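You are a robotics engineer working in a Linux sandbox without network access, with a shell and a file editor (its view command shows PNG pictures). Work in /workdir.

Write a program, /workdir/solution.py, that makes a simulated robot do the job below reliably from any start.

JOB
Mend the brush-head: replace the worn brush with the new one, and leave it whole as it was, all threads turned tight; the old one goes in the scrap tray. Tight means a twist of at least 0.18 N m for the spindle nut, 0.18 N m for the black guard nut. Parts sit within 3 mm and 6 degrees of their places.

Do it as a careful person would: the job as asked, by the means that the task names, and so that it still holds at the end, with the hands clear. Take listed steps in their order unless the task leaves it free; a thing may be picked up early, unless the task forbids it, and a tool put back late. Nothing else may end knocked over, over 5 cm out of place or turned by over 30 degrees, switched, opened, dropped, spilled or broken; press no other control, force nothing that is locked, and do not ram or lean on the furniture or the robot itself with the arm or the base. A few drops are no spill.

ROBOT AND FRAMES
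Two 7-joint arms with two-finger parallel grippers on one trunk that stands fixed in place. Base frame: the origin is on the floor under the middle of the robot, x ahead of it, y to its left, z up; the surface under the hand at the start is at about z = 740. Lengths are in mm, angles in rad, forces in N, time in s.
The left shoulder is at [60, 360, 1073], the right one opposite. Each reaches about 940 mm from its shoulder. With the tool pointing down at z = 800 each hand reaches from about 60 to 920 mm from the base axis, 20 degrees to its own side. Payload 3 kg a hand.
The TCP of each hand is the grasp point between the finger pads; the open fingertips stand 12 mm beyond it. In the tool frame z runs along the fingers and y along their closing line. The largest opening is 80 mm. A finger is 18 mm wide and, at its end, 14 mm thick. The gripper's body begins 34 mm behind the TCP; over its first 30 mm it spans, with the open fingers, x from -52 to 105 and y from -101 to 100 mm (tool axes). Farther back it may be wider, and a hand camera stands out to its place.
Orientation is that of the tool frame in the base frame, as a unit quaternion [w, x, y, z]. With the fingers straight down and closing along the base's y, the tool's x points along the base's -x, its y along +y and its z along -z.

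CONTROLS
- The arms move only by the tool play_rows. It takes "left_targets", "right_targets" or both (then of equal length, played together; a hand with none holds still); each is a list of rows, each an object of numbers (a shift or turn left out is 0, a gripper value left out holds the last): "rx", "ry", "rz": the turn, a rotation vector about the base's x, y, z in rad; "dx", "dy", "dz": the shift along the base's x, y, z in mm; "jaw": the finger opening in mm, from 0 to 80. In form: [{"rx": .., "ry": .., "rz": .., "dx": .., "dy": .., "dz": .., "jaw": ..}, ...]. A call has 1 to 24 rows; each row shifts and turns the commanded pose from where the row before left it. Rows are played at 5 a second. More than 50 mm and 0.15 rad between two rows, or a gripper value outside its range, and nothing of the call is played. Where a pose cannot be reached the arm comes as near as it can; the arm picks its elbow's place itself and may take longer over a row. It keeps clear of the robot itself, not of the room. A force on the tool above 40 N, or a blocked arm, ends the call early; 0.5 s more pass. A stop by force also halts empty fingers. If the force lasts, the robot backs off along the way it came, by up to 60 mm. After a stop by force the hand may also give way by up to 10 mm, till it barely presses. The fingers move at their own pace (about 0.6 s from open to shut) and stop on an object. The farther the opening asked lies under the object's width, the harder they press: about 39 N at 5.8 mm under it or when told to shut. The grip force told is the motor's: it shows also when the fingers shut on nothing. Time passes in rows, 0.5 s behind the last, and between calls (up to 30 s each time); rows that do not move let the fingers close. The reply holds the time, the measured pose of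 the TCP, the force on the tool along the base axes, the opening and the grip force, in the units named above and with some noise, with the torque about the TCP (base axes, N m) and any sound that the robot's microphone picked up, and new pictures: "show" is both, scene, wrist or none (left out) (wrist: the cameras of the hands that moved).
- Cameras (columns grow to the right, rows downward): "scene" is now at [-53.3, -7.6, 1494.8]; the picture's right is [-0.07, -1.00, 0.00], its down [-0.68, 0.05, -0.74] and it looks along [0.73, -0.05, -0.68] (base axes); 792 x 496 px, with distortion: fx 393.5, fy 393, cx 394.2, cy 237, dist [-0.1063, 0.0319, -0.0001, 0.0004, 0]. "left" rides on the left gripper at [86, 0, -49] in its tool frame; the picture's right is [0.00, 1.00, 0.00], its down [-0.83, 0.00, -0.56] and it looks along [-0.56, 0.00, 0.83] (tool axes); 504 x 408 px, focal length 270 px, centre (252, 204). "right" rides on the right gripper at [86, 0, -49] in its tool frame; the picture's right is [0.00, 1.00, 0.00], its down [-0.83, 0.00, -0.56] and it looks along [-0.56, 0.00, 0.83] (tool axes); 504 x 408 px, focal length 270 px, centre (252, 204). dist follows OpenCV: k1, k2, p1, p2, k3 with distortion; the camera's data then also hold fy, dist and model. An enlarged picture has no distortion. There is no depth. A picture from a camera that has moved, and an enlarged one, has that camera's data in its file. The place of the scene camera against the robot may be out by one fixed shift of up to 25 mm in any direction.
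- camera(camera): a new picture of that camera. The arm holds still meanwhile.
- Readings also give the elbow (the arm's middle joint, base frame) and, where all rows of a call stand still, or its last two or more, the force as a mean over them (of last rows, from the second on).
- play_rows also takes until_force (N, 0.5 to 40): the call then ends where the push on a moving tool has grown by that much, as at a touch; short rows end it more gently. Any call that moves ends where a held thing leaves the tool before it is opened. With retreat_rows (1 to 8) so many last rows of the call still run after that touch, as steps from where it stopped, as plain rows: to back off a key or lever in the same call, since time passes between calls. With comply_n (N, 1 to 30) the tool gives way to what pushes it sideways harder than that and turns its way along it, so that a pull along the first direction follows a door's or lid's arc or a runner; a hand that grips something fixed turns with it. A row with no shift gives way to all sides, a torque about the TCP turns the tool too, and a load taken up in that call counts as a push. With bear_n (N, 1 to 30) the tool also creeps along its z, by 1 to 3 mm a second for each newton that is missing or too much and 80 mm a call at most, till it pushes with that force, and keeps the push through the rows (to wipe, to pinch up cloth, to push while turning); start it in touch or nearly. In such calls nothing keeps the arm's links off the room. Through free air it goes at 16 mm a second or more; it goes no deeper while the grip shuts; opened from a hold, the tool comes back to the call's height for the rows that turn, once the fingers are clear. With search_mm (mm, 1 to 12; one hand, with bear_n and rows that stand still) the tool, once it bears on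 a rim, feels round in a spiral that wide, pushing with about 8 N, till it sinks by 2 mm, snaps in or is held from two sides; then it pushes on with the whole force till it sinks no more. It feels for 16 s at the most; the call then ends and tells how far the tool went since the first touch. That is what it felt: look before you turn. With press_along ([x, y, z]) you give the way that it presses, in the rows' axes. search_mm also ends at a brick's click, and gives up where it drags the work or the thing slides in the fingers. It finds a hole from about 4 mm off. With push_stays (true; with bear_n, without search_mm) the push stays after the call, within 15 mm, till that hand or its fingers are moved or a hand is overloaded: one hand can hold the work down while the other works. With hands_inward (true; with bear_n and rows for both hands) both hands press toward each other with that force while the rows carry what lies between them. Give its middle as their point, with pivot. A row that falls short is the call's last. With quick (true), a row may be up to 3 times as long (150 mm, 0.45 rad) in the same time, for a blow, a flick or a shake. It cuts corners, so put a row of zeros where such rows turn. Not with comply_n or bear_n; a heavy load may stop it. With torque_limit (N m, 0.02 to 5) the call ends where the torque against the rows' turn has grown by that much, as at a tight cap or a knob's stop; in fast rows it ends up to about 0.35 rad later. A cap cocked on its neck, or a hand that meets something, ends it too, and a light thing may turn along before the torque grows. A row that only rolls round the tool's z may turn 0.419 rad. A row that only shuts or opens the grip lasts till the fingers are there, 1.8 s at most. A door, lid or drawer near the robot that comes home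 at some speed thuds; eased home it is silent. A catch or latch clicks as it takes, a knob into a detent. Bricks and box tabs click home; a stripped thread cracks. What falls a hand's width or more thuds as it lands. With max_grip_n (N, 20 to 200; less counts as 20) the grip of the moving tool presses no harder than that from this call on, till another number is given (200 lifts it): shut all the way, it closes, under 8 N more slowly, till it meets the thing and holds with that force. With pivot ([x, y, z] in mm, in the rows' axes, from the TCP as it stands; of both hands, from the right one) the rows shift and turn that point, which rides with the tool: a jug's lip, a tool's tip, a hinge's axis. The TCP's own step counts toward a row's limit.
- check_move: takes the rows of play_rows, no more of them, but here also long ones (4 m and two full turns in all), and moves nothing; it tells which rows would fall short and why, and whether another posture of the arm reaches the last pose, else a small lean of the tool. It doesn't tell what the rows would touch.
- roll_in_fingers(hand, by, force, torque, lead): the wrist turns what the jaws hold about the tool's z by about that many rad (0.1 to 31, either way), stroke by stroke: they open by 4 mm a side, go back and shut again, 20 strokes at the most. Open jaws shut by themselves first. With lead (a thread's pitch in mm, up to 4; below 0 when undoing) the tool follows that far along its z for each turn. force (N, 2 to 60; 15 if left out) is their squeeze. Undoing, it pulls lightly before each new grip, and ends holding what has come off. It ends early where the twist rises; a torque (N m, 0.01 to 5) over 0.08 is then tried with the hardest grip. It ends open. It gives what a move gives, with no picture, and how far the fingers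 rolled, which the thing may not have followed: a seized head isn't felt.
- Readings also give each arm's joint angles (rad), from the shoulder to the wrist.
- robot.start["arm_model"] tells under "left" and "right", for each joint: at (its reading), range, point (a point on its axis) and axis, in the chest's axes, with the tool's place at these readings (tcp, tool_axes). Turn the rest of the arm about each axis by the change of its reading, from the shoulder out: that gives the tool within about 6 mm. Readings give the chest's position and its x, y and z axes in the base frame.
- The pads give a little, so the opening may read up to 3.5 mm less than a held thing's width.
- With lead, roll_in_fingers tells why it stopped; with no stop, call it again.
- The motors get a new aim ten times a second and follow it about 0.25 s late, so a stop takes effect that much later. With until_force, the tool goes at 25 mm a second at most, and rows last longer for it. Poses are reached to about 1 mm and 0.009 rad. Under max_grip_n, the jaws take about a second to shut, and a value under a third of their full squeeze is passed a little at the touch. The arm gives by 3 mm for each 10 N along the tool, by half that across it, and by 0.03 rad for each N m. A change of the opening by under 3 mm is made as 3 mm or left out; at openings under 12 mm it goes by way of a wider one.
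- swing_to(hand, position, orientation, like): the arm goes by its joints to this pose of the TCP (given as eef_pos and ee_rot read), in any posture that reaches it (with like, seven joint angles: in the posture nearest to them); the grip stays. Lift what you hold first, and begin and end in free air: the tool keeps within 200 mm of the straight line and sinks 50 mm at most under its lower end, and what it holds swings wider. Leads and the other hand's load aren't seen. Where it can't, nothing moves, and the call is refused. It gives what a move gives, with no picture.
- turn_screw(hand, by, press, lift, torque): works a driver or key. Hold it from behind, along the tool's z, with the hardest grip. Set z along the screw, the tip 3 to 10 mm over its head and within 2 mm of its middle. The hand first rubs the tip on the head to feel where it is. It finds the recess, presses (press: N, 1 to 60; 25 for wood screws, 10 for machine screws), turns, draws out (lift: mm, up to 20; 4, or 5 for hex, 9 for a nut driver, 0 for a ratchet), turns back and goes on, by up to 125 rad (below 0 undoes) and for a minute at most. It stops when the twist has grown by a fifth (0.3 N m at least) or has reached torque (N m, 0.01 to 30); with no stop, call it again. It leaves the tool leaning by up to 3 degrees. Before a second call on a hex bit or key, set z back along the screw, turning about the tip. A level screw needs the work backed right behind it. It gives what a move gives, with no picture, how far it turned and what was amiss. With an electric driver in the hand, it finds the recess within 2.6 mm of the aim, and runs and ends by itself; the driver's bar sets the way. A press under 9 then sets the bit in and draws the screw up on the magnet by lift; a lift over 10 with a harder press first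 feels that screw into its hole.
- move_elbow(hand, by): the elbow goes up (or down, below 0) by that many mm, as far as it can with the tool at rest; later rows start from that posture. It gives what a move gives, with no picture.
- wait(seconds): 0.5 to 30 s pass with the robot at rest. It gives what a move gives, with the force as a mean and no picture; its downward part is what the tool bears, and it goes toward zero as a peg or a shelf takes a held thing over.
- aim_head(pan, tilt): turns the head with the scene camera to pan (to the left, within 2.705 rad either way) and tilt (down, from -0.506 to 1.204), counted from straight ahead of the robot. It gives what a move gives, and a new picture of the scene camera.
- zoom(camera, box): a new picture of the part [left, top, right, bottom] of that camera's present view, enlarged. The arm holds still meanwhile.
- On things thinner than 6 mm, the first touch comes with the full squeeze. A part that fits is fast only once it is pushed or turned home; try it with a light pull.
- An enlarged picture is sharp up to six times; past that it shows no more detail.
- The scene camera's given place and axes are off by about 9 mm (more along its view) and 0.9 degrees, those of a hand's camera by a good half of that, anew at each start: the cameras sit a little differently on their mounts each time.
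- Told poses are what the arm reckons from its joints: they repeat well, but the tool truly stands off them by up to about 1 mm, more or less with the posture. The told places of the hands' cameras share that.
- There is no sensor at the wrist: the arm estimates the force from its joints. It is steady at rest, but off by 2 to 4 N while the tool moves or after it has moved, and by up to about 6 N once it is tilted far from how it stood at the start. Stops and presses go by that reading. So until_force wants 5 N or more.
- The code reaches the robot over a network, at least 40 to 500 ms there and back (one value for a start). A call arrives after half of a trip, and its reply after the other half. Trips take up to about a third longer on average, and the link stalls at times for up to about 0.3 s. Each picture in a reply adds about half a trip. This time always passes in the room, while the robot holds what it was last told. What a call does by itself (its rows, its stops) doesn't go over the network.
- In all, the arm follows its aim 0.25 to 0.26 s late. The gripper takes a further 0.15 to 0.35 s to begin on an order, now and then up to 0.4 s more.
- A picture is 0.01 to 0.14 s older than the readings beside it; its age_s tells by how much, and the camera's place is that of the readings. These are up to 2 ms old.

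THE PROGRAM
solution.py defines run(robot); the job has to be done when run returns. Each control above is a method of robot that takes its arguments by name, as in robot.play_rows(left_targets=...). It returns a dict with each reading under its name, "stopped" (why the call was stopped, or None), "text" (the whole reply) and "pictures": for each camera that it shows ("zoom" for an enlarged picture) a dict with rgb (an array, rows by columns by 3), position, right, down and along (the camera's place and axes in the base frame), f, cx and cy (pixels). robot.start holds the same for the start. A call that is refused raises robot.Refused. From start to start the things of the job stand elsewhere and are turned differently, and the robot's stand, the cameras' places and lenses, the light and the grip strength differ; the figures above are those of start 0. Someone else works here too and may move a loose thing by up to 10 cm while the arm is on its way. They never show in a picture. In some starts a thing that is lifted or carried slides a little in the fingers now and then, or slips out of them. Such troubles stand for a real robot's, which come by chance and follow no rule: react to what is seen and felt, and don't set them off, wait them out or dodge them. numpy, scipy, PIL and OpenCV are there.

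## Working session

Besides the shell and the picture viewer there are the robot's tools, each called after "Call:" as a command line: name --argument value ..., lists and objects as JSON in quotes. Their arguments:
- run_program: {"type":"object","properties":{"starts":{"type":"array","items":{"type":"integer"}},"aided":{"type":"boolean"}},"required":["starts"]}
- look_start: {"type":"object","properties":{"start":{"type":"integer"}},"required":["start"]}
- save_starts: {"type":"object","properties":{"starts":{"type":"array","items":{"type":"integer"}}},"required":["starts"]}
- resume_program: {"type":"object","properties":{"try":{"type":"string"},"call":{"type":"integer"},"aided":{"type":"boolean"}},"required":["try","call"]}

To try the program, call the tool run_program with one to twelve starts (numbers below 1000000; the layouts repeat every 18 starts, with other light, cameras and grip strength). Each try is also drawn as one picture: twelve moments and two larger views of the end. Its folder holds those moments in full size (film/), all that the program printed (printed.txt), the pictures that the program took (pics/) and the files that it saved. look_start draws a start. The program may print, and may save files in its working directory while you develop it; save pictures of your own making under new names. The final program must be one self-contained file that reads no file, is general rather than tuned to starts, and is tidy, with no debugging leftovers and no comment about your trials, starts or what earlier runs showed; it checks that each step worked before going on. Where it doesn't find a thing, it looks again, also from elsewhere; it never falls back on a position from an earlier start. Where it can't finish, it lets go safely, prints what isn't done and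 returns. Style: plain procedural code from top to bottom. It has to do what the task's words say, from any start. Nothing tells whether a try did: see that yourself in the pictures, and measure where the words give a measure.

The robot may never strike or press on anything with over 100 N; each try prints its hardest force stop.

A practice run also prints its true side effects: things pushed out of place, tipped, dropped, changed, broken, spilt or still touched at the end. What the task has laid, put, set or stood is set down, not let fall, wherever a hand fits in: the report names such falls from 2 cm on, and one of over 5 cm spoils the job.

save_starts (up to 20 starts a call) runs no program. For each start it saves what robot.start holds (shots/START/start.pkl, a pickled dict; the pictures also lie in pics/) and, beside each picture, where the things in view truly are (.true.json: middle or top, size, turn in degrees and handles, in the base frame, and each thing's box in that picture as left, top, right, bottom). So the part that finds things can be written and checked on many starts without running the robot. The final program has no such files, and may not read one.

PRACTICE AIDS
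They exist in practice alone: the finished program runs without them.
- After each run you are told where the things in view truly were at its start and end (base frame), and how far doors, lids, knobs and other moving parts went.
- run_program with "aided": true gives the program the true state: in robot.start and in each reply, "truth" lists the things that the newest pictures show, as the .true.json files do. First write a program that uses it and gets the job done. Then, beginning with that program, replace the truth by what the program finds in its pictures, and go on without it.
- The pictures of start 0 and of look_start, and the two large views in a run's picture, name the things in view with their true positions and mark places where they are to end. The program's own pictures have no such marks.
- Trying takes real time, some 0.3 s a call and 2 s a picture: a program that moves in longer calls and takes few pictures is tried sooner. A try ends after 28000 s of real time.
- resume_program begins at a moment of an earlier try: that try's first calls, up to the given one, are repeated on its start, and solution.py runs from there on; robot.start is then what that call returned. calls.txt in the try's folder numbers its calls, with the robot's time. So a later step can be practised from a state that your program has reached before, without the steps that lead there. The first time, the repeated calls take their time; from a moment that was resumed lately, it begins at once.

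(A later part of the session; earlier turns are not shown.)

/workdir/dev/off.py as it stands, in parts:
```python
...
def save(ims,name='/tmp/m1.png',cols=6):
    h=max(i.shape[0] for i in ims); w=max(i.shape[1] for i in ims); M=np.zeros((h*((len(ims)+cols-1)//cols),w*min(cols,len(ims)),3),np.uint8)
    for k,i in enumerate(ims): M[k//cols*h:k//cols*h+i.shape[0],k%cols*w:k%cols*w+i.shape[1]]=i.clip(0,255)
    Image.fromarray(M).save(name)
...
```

View /workdir/runs/035_start510/film.png

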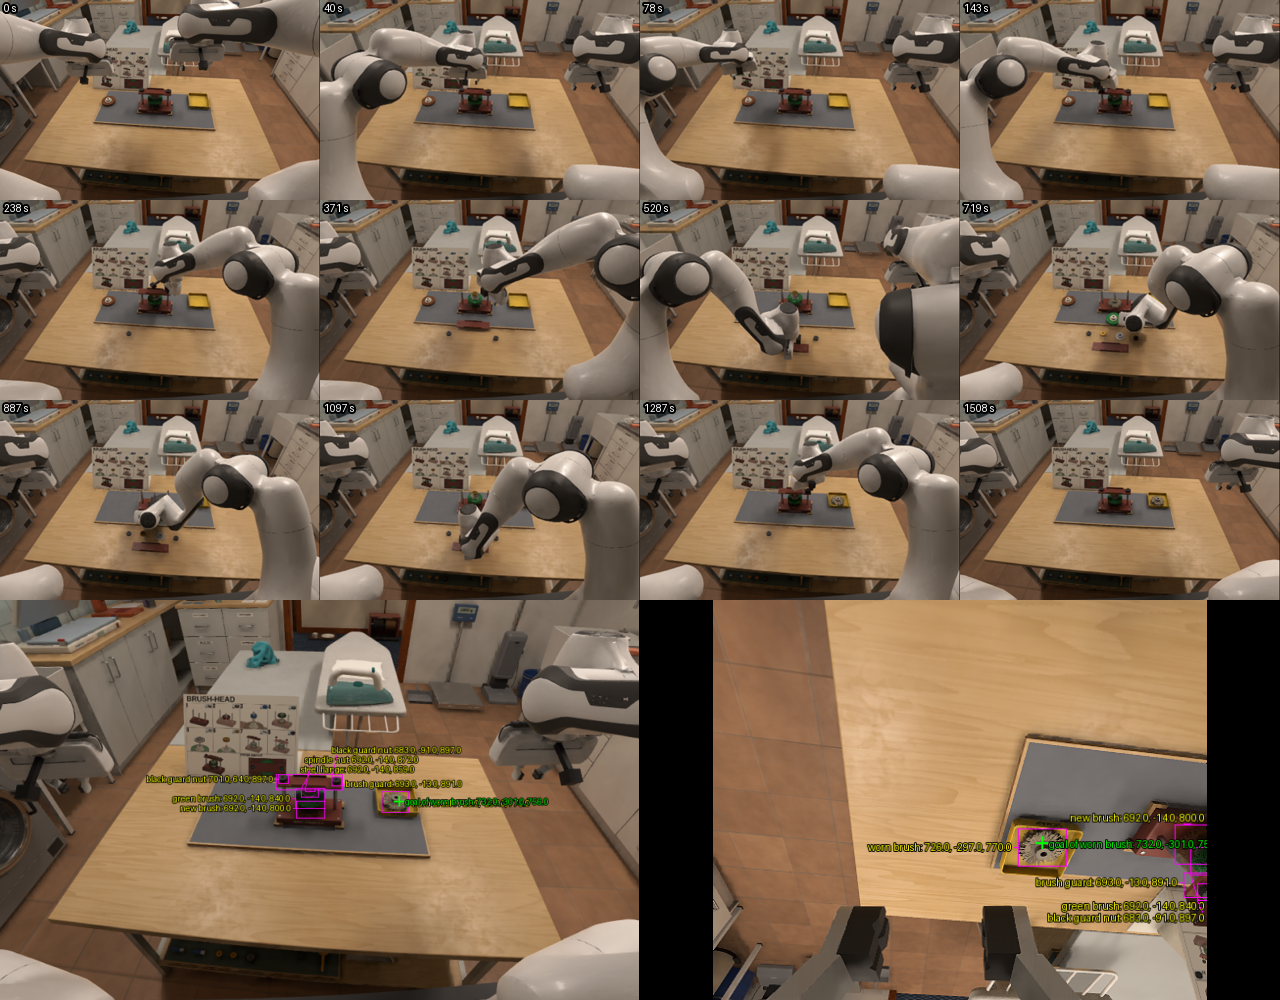

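Call:
run_program --starts '[512,513,514,515,516,517,518,519,520,521,522,523]'

```text
start 512: the program ran to its end; ended at 1239 s after 685 calls; force stops 0; side effects: none; picture: runs/036_start512/film.png
truly, at the start (base frame, mm): new brush middle [663.0, 135.0, 766.0], turned -122.0 degrees; green brush middle [631.0, -67.0, 840.0], turned -94.0 degrees; steel flange middle [631.0, -67.0, 859.0], turned -94.0 degrees; brush guard middle [631.0, -67.0, 891.0], turned -94.0 degrees; spindle nut middle [631.0, -67.0, 872.0], turned -94.0 degrees; black guard nut middle [636.0, 11.0, 897.0], turned -94.0 degrees; black guard nut middle [626.0, -144.0, 897.0], turned -94.0 degrees; worn brush middle [631.0, -67.0, 800.0], turned -94.0 degrees; scrap tray top [688.0, -351.0, 756.0], turned -94.0 degrees; scrap tray middle [688.0, -351.0, 764.0], turned -94.0 degrees; polisher gearbox middle [631.0, -67.0, 826.0], turned -94.0 degrees
truly, at the end (base frame, mm): new brush middle [631.0, -67.0, 800.0], turned -132.0 degrees; green brush middle [631.0, -67.0, 840.0], turned -93.0 degrees; steel flange middle [631.0, -67.0, 859.0], turned 0.0 degrees; brush guard middle [632.0, -66.0, 891.0], turned -94.0 degrees; spindle nut middle [631.0, -67.0, 872.0], turned -65.0 degrees; black guard nut middle [636.0, 11.0, 897.0], turned 53.0 degrees; black guard nut middle [627.0, -145.0, 897.0], turned -120.0 degrees; worn brush middle [681.0, -345.0, 770.0], turned -117.0 degrees; scrap tray top [688.0, -351.0, 756.0], turned -94.0 degrees; scrap tray middle [688.0, -351.0, 764.0], turned -94.0 degrees
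Setback: the spindle nut does not go over its shaft.
The spindle nut is tight: 0.50 N m after 6.06 turns.
The right nut is tight: 0.50 N m after 6.07 turns.
The left nut is tight: 0.37 N m after 6.05 turns.
The brush-head is mended.

start 513: the program ran to its end; ended at 1057 s after 588 calls; force stops 1, the hardest at 40 N; side effects: none; picture: runs/036_start513/film.png
truly, at the start (base frame, mm): new brush middle [739.0, 243.0, 766.0], turned 119.0 degrees; green brush middle [668.0, -17.0, 840.0], turned -96.0 degrees; steel flange middle [668.0, -17.0, 859.0], turned -96.0 degrees; brush guard middle [668.0, -17.0, 891.0], turned -96.0 degrees; black guard nut middle [675.0, 61.0, 897.0], turned -95.0 degrees; black guard nut middle [660.0, -94.0, 897.0], turned -95.0 degrees; worn brush middle [668.0, -17.0, 800.0], turned -96.0 degrees; scrap tray top [715.0, -303.0, 756.0], turned -96.0 degrees; polisher gearbox middle [668.0, -17.0, 826.0], turned -96.0 degrees; brush-head leaflet middle [949.0, 197.0, 873.0], turned -96.0 degrees; polisher kit board middle [673.0, -17.0, 751.0], turned -96.0 degrees; scrap tray middle [715.0, -303.0, 764.0], turned -96.0 degrees
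truly, at the end (base frame, mm): new brush middle [668.0, -18.0, 800.0], turned 99.0 degrees; green brush middle [669.0, -19.0, 840.0], turned -96.0 degrees; steel flange middle [669.0, -19.0, 859.0], turned -6.0 degrees; brush guard middle [670.0, -18.0, 891.0], turned -96.0 degrees; spindle nut middle [669.0, -18.0, 872.0], turned -15.0 degrees; black guard nut middle [676.0, 59.0, 897.0], turned 60.0 degrees; black guard nut middle [661.0, -96.0, 897.0], turned -20.0 degrees; worn brush middle [711.0, -298.0, 770.0], turned -115.0 degrees; scrap tray top [716.0, -304.0, 756.0], turned -96.0 degrees
Setback: the spindle nut slipped out of the fingers.
The spindle nut is tight: 0.42 N m after 6.05 turns.
The right nut is tight: 0.55 N m after 6.04 turns.
The left nut is tight: 0.38 N m after 6.05 turns.
The brush-head is mended.

start 514: the program ran to its end; ended at 1371 s after 697 calls; force stops 0; side effects: none; picture: runs/036_start514/film.png
truly, at the start (base frame, mm): new brush middle [742.0, 249.0, 766.0], turned -85.0 degrees; green brush middle [684.0, 65.0, 840.0], turned -83.0 degrees; steel flange middle [684.0, 65.0, 859.0], turned -83.0 degrees; brush guard middle [684.0, 65.0, 891.0], turned -83.0 degrees; spindle nut middle [684.0, 65.0, 872.0], turned -83.0 degrees; black guard nut middle [675.0, 143.0, 897.0], turned -83.0 degrees; black guard nut middle [693.0, -12.0, 897.0], turned -83.0 degrees; worn brush middle [684.0, 65.0, 800.0], turned -83.0 degrees; scrap tray top [792.0, -204.0, 756.0], turned -83.0 degrees; scrap tray middle [792.0, -204.0, 764.0], turned -83.0 degrees; polisher gearbox middle [684.0, 65.0, 826.0], turned -83.0 degrees; polisher kit board middle [689.0, 66.0, 751.0], turned -83.0 degrees
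truly, at the end (base frame, mm): new brush middle [683.0, 66.0, 800.0], turned -175.0 degrees; green brush middle [683.0, 66.0, 840.0], turned -83.0 degrees; steel flange middle [683.0, 66.0, 859.0], turned -173.0 degrees; brush guard middle [684.0, 67.0, 891.0], turned -83.0 degrees; spindle nut middle [683.0, 66.0, 872.0], turned 60.0 degrees; black guard nut middle [674.0, 143.0, 897.0], turned -22.0 degrees; black guard nut middle [692.0, -11.0, 897.0], turned -117.0 degrees; worn brush middle [785.0, -200.0, 770.0], turned -105.0 degrees; scrap tray top [792.0, -204.0, 756.0], turned -83.0 degrees
Setback: the spindle nut slipped out of the fingers.
Setback: the spacer slipped out of the fingers.
The spindle nut is tight: 0.52 N m after 6.06 turns.
Setback: the guard has shifted in the fingers.
The right nut is tight: 0.54 N m after 6.08 turns.
Setback: the left nut has shifted in the fingers.
The left nut is tight: 0.46 N m after 6.06 turns.
The brush-head is mended.

start 515: the program ran to its end; ended at 1272 s after 643 calls; force stops 0; side effects: none; picture: runs/036_start515/film.png
truly, at the start (base frame, mm): new brush middle [758.0, 248.0, 766.0], turned -128.0 degrees; green brush middle [783.0, 45.0, 840.0], turned -78.0 degrees; steel flange middle [783.0, 45.0, 859.0], turned -78.0 degrees; brush guard middle [783.0, 45.0, 891.0], turned -78.0 degrees; spindle nut middle [783.0, 45.0, 872.0], turned -78.0 degrees; black guard nut middle [766.0, 121.0, 897.0], turned -78.0 degrees; black guard nut middle [799.0, -31.0, 897.0], turned -78.0 degrees; worn brush middle [783.0, 45.0, 800.0], turned -78.0 degrees; scrap tray top [916.0, -212.0, 756.0], turned -78.0 degrees
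truly, at the end (base frame, mm): new brush middle [783.0, 46.0, 800.0], turned -128.0 degrees; green brush middle [783.0, 47.0, 840.0], turned -78.0 degrees; steel flange middle [783.0, 46.0, 859.0], turned -167.0 degrees; brush guard middle [783.0, 46.0, 891.0], turned -77.0 degrees; spindle nut middle [783.0, 46.0, 872.0], turned 58.0 degrees; black guard nut middle [765.0, 122.0, 897.0], turned 60.0 degrees; black guard nut middle [800.0, -30.0, 897.0], turned 32.0 degrees; worn brush middle [912.0, -207.0, 770.0], turned -108.0 degrees; scrap tray top [916.0, -211.0, 756.0], turned -78.0 degrees
The spindle nut is tight: 0.57 N m after 6.08 turns.
The right nut is tight: 0.37 N m after 6.00 turns.
The left nut is tight: 0.43 N m after 6.06 turns.
The brush-head is mended.

start 516: the program ran to its end; ended at 1041 s after 564 calls; force stops 0; side effects: none; picture: runs/036_start516/film.png
truly, at the start (base frame, mm): new brush middle [667.0, 386.0, 766.0], turned -147.0 degrees; green brush middle [704.0, 89.0, 840.0], turned -78.0 degrees; steel flange middle [704.0, 89.0, 859.0], turned -78.0 degrees; brush guard middle [704.0, 89.0, 891.0], turned -78.0 degrees; spindle nut middle [704.0, 89.0, 872.0], turned -78.0 degrees; black guard nut middle [689.0, 165.0, 897.0], turned -78.0 degrees; black guard nut middle [720.0, 12.0, 897.0], turned -78.0 degrees; worn brush middle [704.0, 89.0, 800.0], turned -78.0 degrees; scrap tray top [835.0, -170.0, 756.0], turned -78.0 degrees; polisher gearbox middle [704.0, 89.0, 826.0], turned -78.0 degrees
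truly, at the end (base frame, mm): new brush middle [705.0, 89.0, 800.0], turned -167.0 degrees; green brush middle [705.0, 90.0, 840.0], turned -78.0 degrees; steel flange middle [705.0, 88.0, 859.0], turned -168.0 degrees; brush guard middle [705.0, 89.0, 891.0], turned -79.0 degrees; black guard nut middle [689.0, 165.0, 897.0], turned 70.0 degrees; black guard nut middle [721.0, 13.0, 897.0], turned 63.0 degrees; worn brush middle [829.0, -165.0, 770.0], turned -104.0 degrees; scrap tray top [835.0, -170.0, 756.0], turned -78.0 degrees
The spindle nut is tight: 0.38 N m after 6.05 turns.
The right nut is tight: 0.47 N m after 6.05 turns.
The left nut is tight: 0.40 N m after 6.06 turns.
The brush-head is mended.

start 517: the program ran to its end; ended at 1234 s after 584 calls; force stops 0; side effects: none; picture: runs/036_start517/film.png
truly, at the start (base frame, mm): new brush middle [715.0, 243.0, 766.0], turned 99.0 degrees; green brush middle [720.0, 74.0, 840.0], turned -83.0 degrees; steel flange middle [720.0, 74.0, 859.0], turned -83.0 degrees; brush guard middle [720.0, 74.0, 891.0], turned -83.0 degrees; black guard nut middle [711.0, 152.0, 897.0], turned -83.0 degrees; black guard nut middle [729.0, -3.0, 897.0], turned -83.0 degrees; worn brush middle [720.0, 74.0, 800.0], turned -83.0 degrees; scrap tray top [827.0, -195.0, 756.0], turned -83.0 degrees; scrap tray middle [827.0, -195.0, 764.0], turned -83.0 degrees; polisher gearbox middle [720.0, 74.0, 826.0], turned -83.0 degrees; polisher kit board middle [725.0, 75.0, 751.0], turned -83.0 degrees
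truly, at the end (base frame, mm): new brush middle [720.0, 76.0, 800.0], turned 79.0 degrees; green brush middle [720.0, 76.0, 840.0], turned -84.0 degrees; steel flange middle [719.0, 75.0, 859.0], turned -173.0 degrees; brush guard middle [720.0, 76.0, 891.0], turned -84.0 degrees; black guard nut middle [711.0, 153.0, 897.0], turned 70.0 degrees; black guard nut middle [729.0, -2.0, 897.0], turned -106.0 degrees; worn brush middle [821.0, -190.0, 770.0], turned -105.0 degrees; scrap tray top [827.0, -195.0, 756.0], turned -83.0 degrees
The spindle nut is tight: 0.50 N m after 6.05 turns.
The right nut is tight: 0.38 N m after 6.05 turns.
The left nut is tight: 0.38 N m after 6.05 turns.
The brush-head is mended.

start 518: the program ran to its end; ended at 1192 s after 609 calls; force stops 0; side effects: none; picture: runs/036_start518/film.png
truly, at the start (base frame, mm): new brush middle [726.0, 122.0, 766.0], turned -169.0 degrees; green brush middle [652.0, -46.0, 840.0], turned -93.0 degrees; steel flange middle [652.0, -46.0, 859.0], turned -93.0 degrees; brush guard middle [652.0, -46.0, 891.0], turned -93.0 degrees; black guard nut middle [656.0, 31.0, 897.0], turned -93.0 degrees; black guard nut middle [648.0, -124.0, 897.0], turned -93.0 degrees; worn brush middle [652.0, -46.0, 800.0], turned -93.0 degrees; scrap tray top [712.0, -330.0, 756.0], turned -93.0 degrees; scrap tray middle [712.0, -330.0, 764.0], turned -93.0 degrees; polisher gearbox middle [652.0, -46.0, 826.0], turned -93.0 degrees; polisher kit board middle [657.0, -47.0, 751.0], turned -93.0 degrees; brush-head leaflet middle [924.0, 179.0, 873.0], turned -93.0 degrees
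truly, at the end (base frame, mm): new brush middle [652.0, -48.0, 800.0], turned 141.0 degrees; green brush middle [652.0, -48.0, 840.0], turned -93.0 degrees; steel flange middle [652.0, -48.0, 859.0], turned -3.0 degrees; brush guard middle [651.0, -48.0, 891.0], turned -93.0 degrees; black guard nut middle [656.0, 30.0, 897.0], turned 54.0 degrees; black guard nut middle [648.0, -126.0, 897.0], turned -111.0 degrees; worn brush middle [708.0, -325.0, 770.0], turned -115.0 degrees; scrap tray top [712.0, -331.0, 756.0], turned -93.0 degrees
The spindle nut is tight: 0.43 N m after 6.05 turns.
The right nut is tight: 0.35 N m after 6.03 turns.
The left nut is tight: 0.38 N m after 5.97 turns.
The brush-head is mended.

start 519: the program ran to its end; ended at 1132 s after 649 calls; force stops 0; side effects: none; picture: runs/036_start519/film.png
truly, at the start (base frame, mm): new brush middle [820.0, 252.0, 766.0], turned 123.0 degrees; green brush middle [710.0, 29.0, 840.0], turned -97.0 degrees; steel flange middle [710.0, 29.0, 859.0], turned -97.0 degrees; brush guard middle [710.0, 29.0, 891.0], turned -97.0 degrees; spindle nut middle [710.0, 29.0, 872.0], turned -97.0 degrees; black guard nut middle [720.0, 107.0, 897.0], turned -97.0 degrees; black guard nut middle [700.0, -48.0, 897.0], turned -97.0 degrees; worn brush middle [710.0, 29.0, 800.0], turned -97.0 degrees; scrap tray top [750.0, -258.0, 756.0], turned -97.0 degrees; scrap tray middle [750.0, -258.0, 764.0], turned -97.0 degrees; polisher gearbox middle [710.0, 29.0, 826.0], turned -97.0 degrees
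truly, at the end (base frame, mm): new brush middle [712.0, 29.0, 800.0], turned 91.0 degrees; green brush middle [711.0, 29.0, 840.0], turned -97.0 degrees; steel flange middle [712.0, 29.0, 859.0], turned -11.0 degrees; brush guard middle [711.0, 28.0, 891.0], turned -97.0 degrees; spindle nut middle [711.0, 29.0, 872.0], turned 62.0 degrees; black guard nut middle [720.0, 106.0, 897.0], turned 159.0 degrees; black guard nut middle [701.0, -49.0, 897.0], turned -23.0 degrees; worn brush middle [746.0, -254.0, 770.0], turned -109.0 degrees; scrap tray top [751.0, -258.0, 756.0], turned -97.0 degrees
Setback: the flange has shifted in the fingers.
Setback: the flange has shifted in the fingers.
The spindle nut is tight: 0.40 N m after 6.03 turns.
The right nut is tight: 0.45 N m after 6.04 turns.
The left nut is tight: 0.36 N m after 6.03 turns.
The brush-head is mended.

start 520: the program ran to its end; ended at 1079 s after 550 calls; force stops 0; side effects: none; picture: runs/036_start520/film.png
truly, at the start (base frame, mm): new brush middle [755.0, 279.0, 766.0], turned -123.0 degrees; green brush middle [706.0, -27.0, 840.0], turned -96.0 degrees; steel flange middle [706.0, -27.0, 859.0], turned -96.0 degrees; brush guard middle [706.0, -27.0, 891.0], turned -96.0 degrees; spindle nut middle [706.0, -27.0, 872.0], turned -96.0 degrees; black guard nut middle [714.0, 51.0, 897.0], turned -96.0 degrees; black guard nut middle [698.0, -105.0, 897.0], turned -96.0 degrees; worn brush middle [706.0, -27.0, 800.0], turned -96.0 degrees; scrap tray top [752.0, -313.0, 756.0], turned -96.0 degrees; scrap tray middle [752.0, -313.0, 764.0], turned -96.0 degrees; polisher gearbox middle [706.0, -27.0, 826.0], turned -96.0 degrees; polisher kit board middle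 [711.0, -27.0, 751.0], turned -96.0 degrees
truly, at the end (base frame, mm): new brush middle [707.0, -26.0, 800.0], turned -144.0 degrees; green brush middle [707.0, -26.0, 840.0], turned -96.0 degrees; steel flange middle [706.0, -26.0, 859.0], turned -6.0 degrees; brush guard middle [707.0, -27.0, 891.0], turned -96.0 degrees; black guard nut middle [715.0, 51.0, 897.0], turned 56.0 degrees; black guard nut middle [699.0, -104.0, 897.0], turned -27.0 degrees; worn brush middle [746.0, -308.0, 770.0], turned -114.0 degrees; scrap tray top [753.0, -313.0, 756.0], turned -96.0 degrees
The spindle nut is tight: 0.69 N m after 6.09 turns.
The right nut is tight: 0.48 N m after 6.06 turns.
The left nut is tight: 0.49 N m after 6.07 turns.
The brush-head is mended.

start 521: the program ran to its end; ended at 1327 s after 689 calls; force stops 0; side effects: none; picture: runs/036_start521/film.png
truly, at the start (base frame, mm): new brush middle [731.0, 111.0, 766.0], turned 128.0 degrees; green brush middle [651.0, -61.0, 840.0], turned -97.0 degrees; steel flange middle [651.0, -61.0, 859.0], turned -97.0 degrees; brush guard middle [651.0, -61.0, 891.0], turned -97.0 degrees; black guard nut middle [662.0, 16.0, 897.0], turned -97.0 degrees; black guard nut middle [641.0, -138.0, 897.0], turned -97.0 degrees; worn brush middle [651.0, -61.0, 800.0], turned -97.0 degrees; scrap tray top [690.0, -348.0, 756.0], turned -97.0 degrees; scrap tray middle [690.0, -348.0, 764.0], turned -97.0 degrees; polisher gearbox middle [651.0, -61.0, 826.0], turned -97.0 degrees; polisher kit board middle [656.0, -62.0, 751.0], turned -97.0 degrees
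truly, at the end (base frame, mm): new brush middle [652.0, -60.0, 800.0], turned 101.0 degrees; green brush middle [653.0, -60.0, 840.0], turned -93.0 degrees; steel flange middle [652.0, -60.0, 859.0], turned 83.0 degrees; brush guard middle [653.0, -61.0, 891.0], turned -98.0 degrees; spindle nut middle [652.0, -61.0, 872.0], turned -20.0 degrees; black guard nut middle [663.0, 17.0, 897.0], turned 57.0 degrees; black guard nut middle [642.0, -138.0, 897.0], turned -26.0 degrees; worn brush middle [684.0, -343.0, 770.0], turned -116.0 degrees; scrap tray top [690.0, -348.0, 756.0], turned -97.0 degrees; scrap tray middle [690.0, -348.0, 764.0], turned -97.0 degrees
Setback: the new brush slipped out of the fingers.
Setback: the flange has shifted in the fingers.
Setback: the flange slipped out of the fingers.
The spindle nut is tight: 0.37 N m after 6.05 turns.
Setback: the right nut has shifted in the fingers.
The right nut is tight: 0.42 N m after 6.04 turns.
The left nut is tight: 0.37 N m after 6.04 turns.
The brush-head is mended.

start 522: the program ran to its end; ended at 1068 s after 571 calls; force stops 0; side effects: none; picture: runs/036_start522/film.png
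truly, at the start (base frame, mm): new brush middle [684.0, 192.0, 766.0], turned 155.0 degrees; green brush middle [659.0, -37.0, 840.0], turned -93.0 degrees; steel flange middle [659.0, -37.0, 859.0], turned -93.0 degrees; brush guard middle [659.0, -37.0, 891.0], turned -93.0 degrees; spindle nut middle [659.0, -37.0, 872.0], turned -93.0 degrees; black guard nut middle [663.0, 41.0, 897.0], turned -93.0 degrees; black guard nut middle [654.0, -114.0, 897.0], turned -93.0 degrees; worn brush middle [659.0, -37.0, 800.0], turned -93.0 degrees; scrap tray top [718.0, -320.0, 756.0], turned -93.0 degrees; polisher gearbox middle [659.0, -37.0, 826.0], turned -93.0 degrees; polisher kit board middle [664.0, -37.0, 751.0], turned -93.0 degrees; brush-head leaflet middle [932.0, 188.0, 873.0], turned -93.0 degrees; scrap tray middle [718.0, -320.0, 764.0], turned -93.0 degrees
truly, at the end (base frame, mm): new brush middle [659.0, -37.0, 800.0], turned 145.0 degrees; green brush middle [659.0, -37.0, 840.0], turned -93.0 degrees; steel flange middle [659.0, -37.0, 859.0], turned -3.0 degrees; brush guard middle [660.0, -37.0, 891.0], turned -94.0 degrees; spindle nut middle [659.0, -37.0, 872.0], turned -19.0 degrees; black guard nut middle [664.0, 41.0, 897.0], turned 53.0 degrees; black guard nut middle [655.0, -115.0, 897.0], turned -113.0 degrees; worn brush middle [713.0, -316.0, 770.0], turned -114.0 degrees; scrap tray top [718.0, -321.0, 756.0], turned -93.0 degrees
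The spindle nut is tight: 0.41 N m after 6.06 turns.
The right nut is tight: 0.55 N m after 6.05 turns.
The left nut is tight: 0.53 N m after 6.08 turns.
The brush-head is mended.

start 523: the program ran to its end; ended at 1083 s after 564 calls; force stops 0; side effects: none; picture: runs/036_start523/film.png
truly, at the start (base frame, mm): new brush middle [756.0, 250.0, 766.0], turned -7.0 degrees; green brush middle [762.0, 11.0, 840.0], turned -76.0 degrees; steel flange middle [762.0, 11.0, 859.0], turned -76.0 degrees; brush guard middle [762.0, 11.0, 891.0], turned -76.0 degrees; spindle nut middle [762.0, 11.0, 872.0], turned -76.0 degrees; black guard nut middle [743.0, 87.0, 897.0], turned -76.0 degrees; black guard nut middle [780.0, -65.0, 897.0], turned -76.0 degrees; worn brush middle [762.0, 11.0, 800.0], turned -76.0 degrees; scrap tray top [901.0, -243.0, 756.0], turned -76.0 degrees
truly, at the end (base frame, mm): new brush middle [763.0, 12.0, 800.0], turned -7.0 degrees; green brush middle [763.0, 12.0, 840.0], turned -77.0 degrees; steel flange middle [763.0, 11.0, 859.0], turned -166.0 degrees; brush guard middle [763.0, 13.0, 891.0], turned -77.0 degrees; black guard nut middle [744.0, 87.0, 897.0], turned 61.0 degrees; black guard nut middle [781.0, -64.0, 897.0], turned -121.0 degrees; worn brush middle [896.0, -239.0, 770.0], turned -110.0 degrees; scrap tray top [902.0, -243.0, 756.0], turned -76.0 degrees
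The spindle nut is tight: 0.52 N m after 6.05 turns.
The right nut is tight: 0.65 N m after 6.07 turns.
The left nut is tight: 0.48 N m after 6.07 turns.
The brush-head is mended.
```

```bash
cd /workdir; cmp solution.py keep/solution_v3a.py && echo same; ls runs/036_start513/film; grep -v -E 's (play_rows|camera|zoom|check_move|move_elbow|swing_to)$' runs/036_start513/calls.txt | head; python - <<'P'
import glob
from PIL import Image, ImageDraw
fs=sorted(glob.glob('/workdir/runs/03[56]_start*/film.png'))
M=Image.new('RGB',(6*330,4*200))
for i,f in enumerate(fs):
    im=Image.open(f).convert('RGB').crop((155,720,485,920)); ImageDraw.Draw(im).text((3,186),f.split('start')[1][:3],fill='black')
    M.paste(im,(i%6*330,i//6*200))
M.save('/tmp/ends.png')
P
```

```text
same
00_0s.png
01_35s.png
02_80s.png
03_121s.png
04_172s.png
05_246s.png
06_345s.png
07_480s.png
08_659s.png
09_775s.png
10_908s.png
11_1057s.png
```

View /tmp/ends.png

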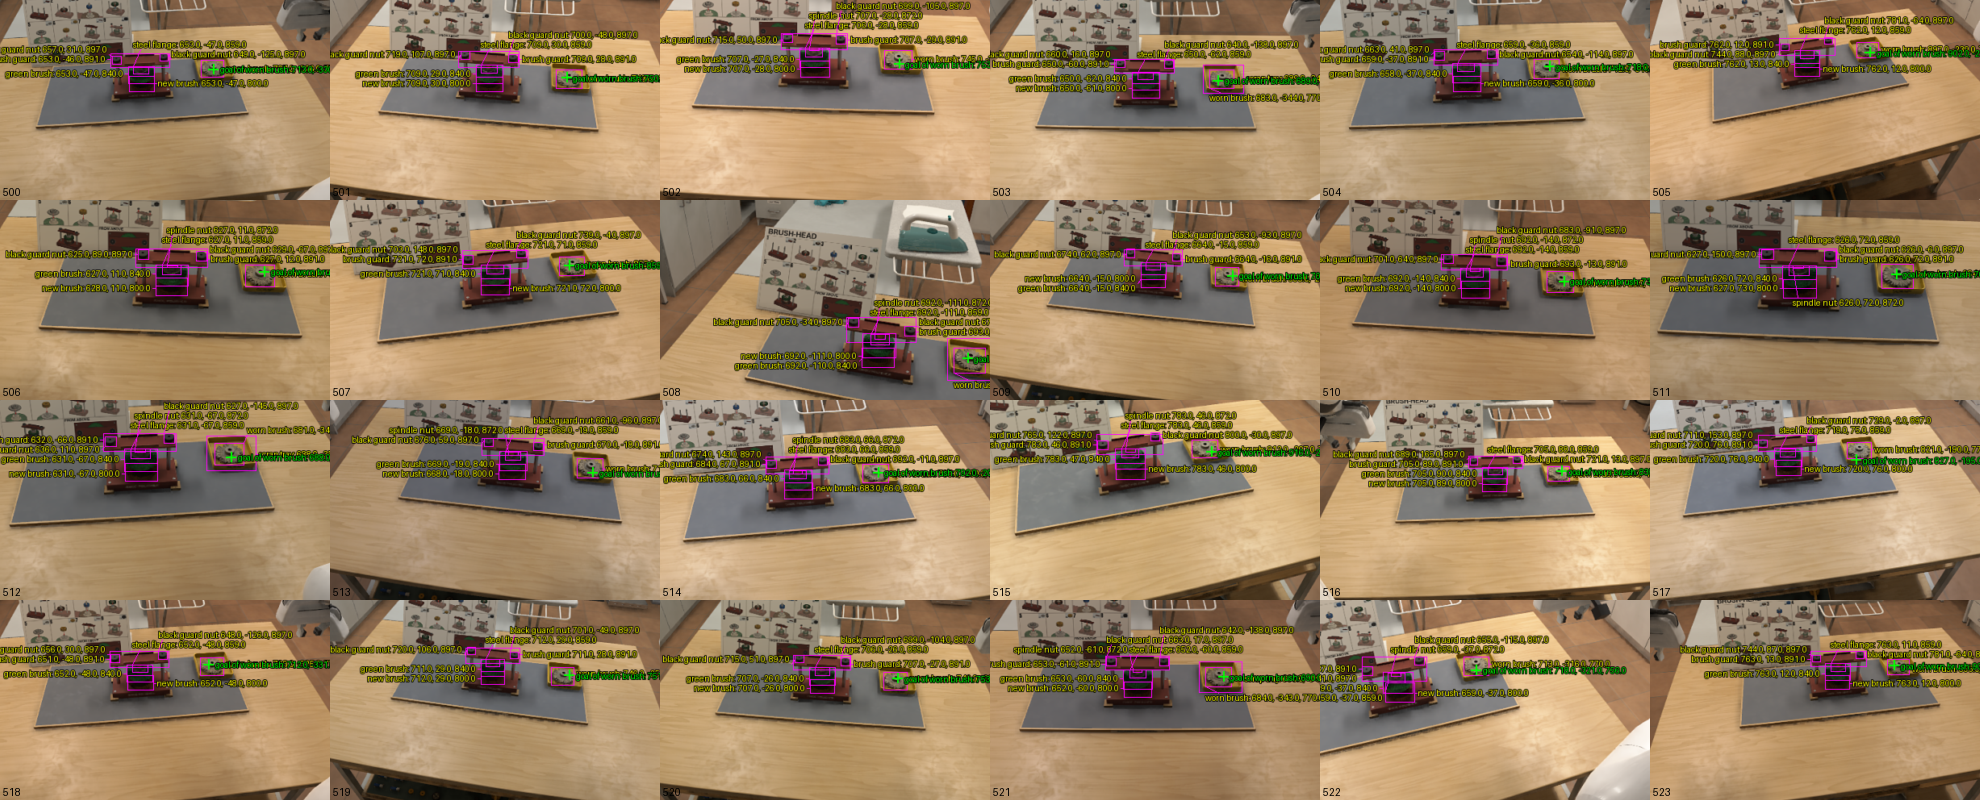

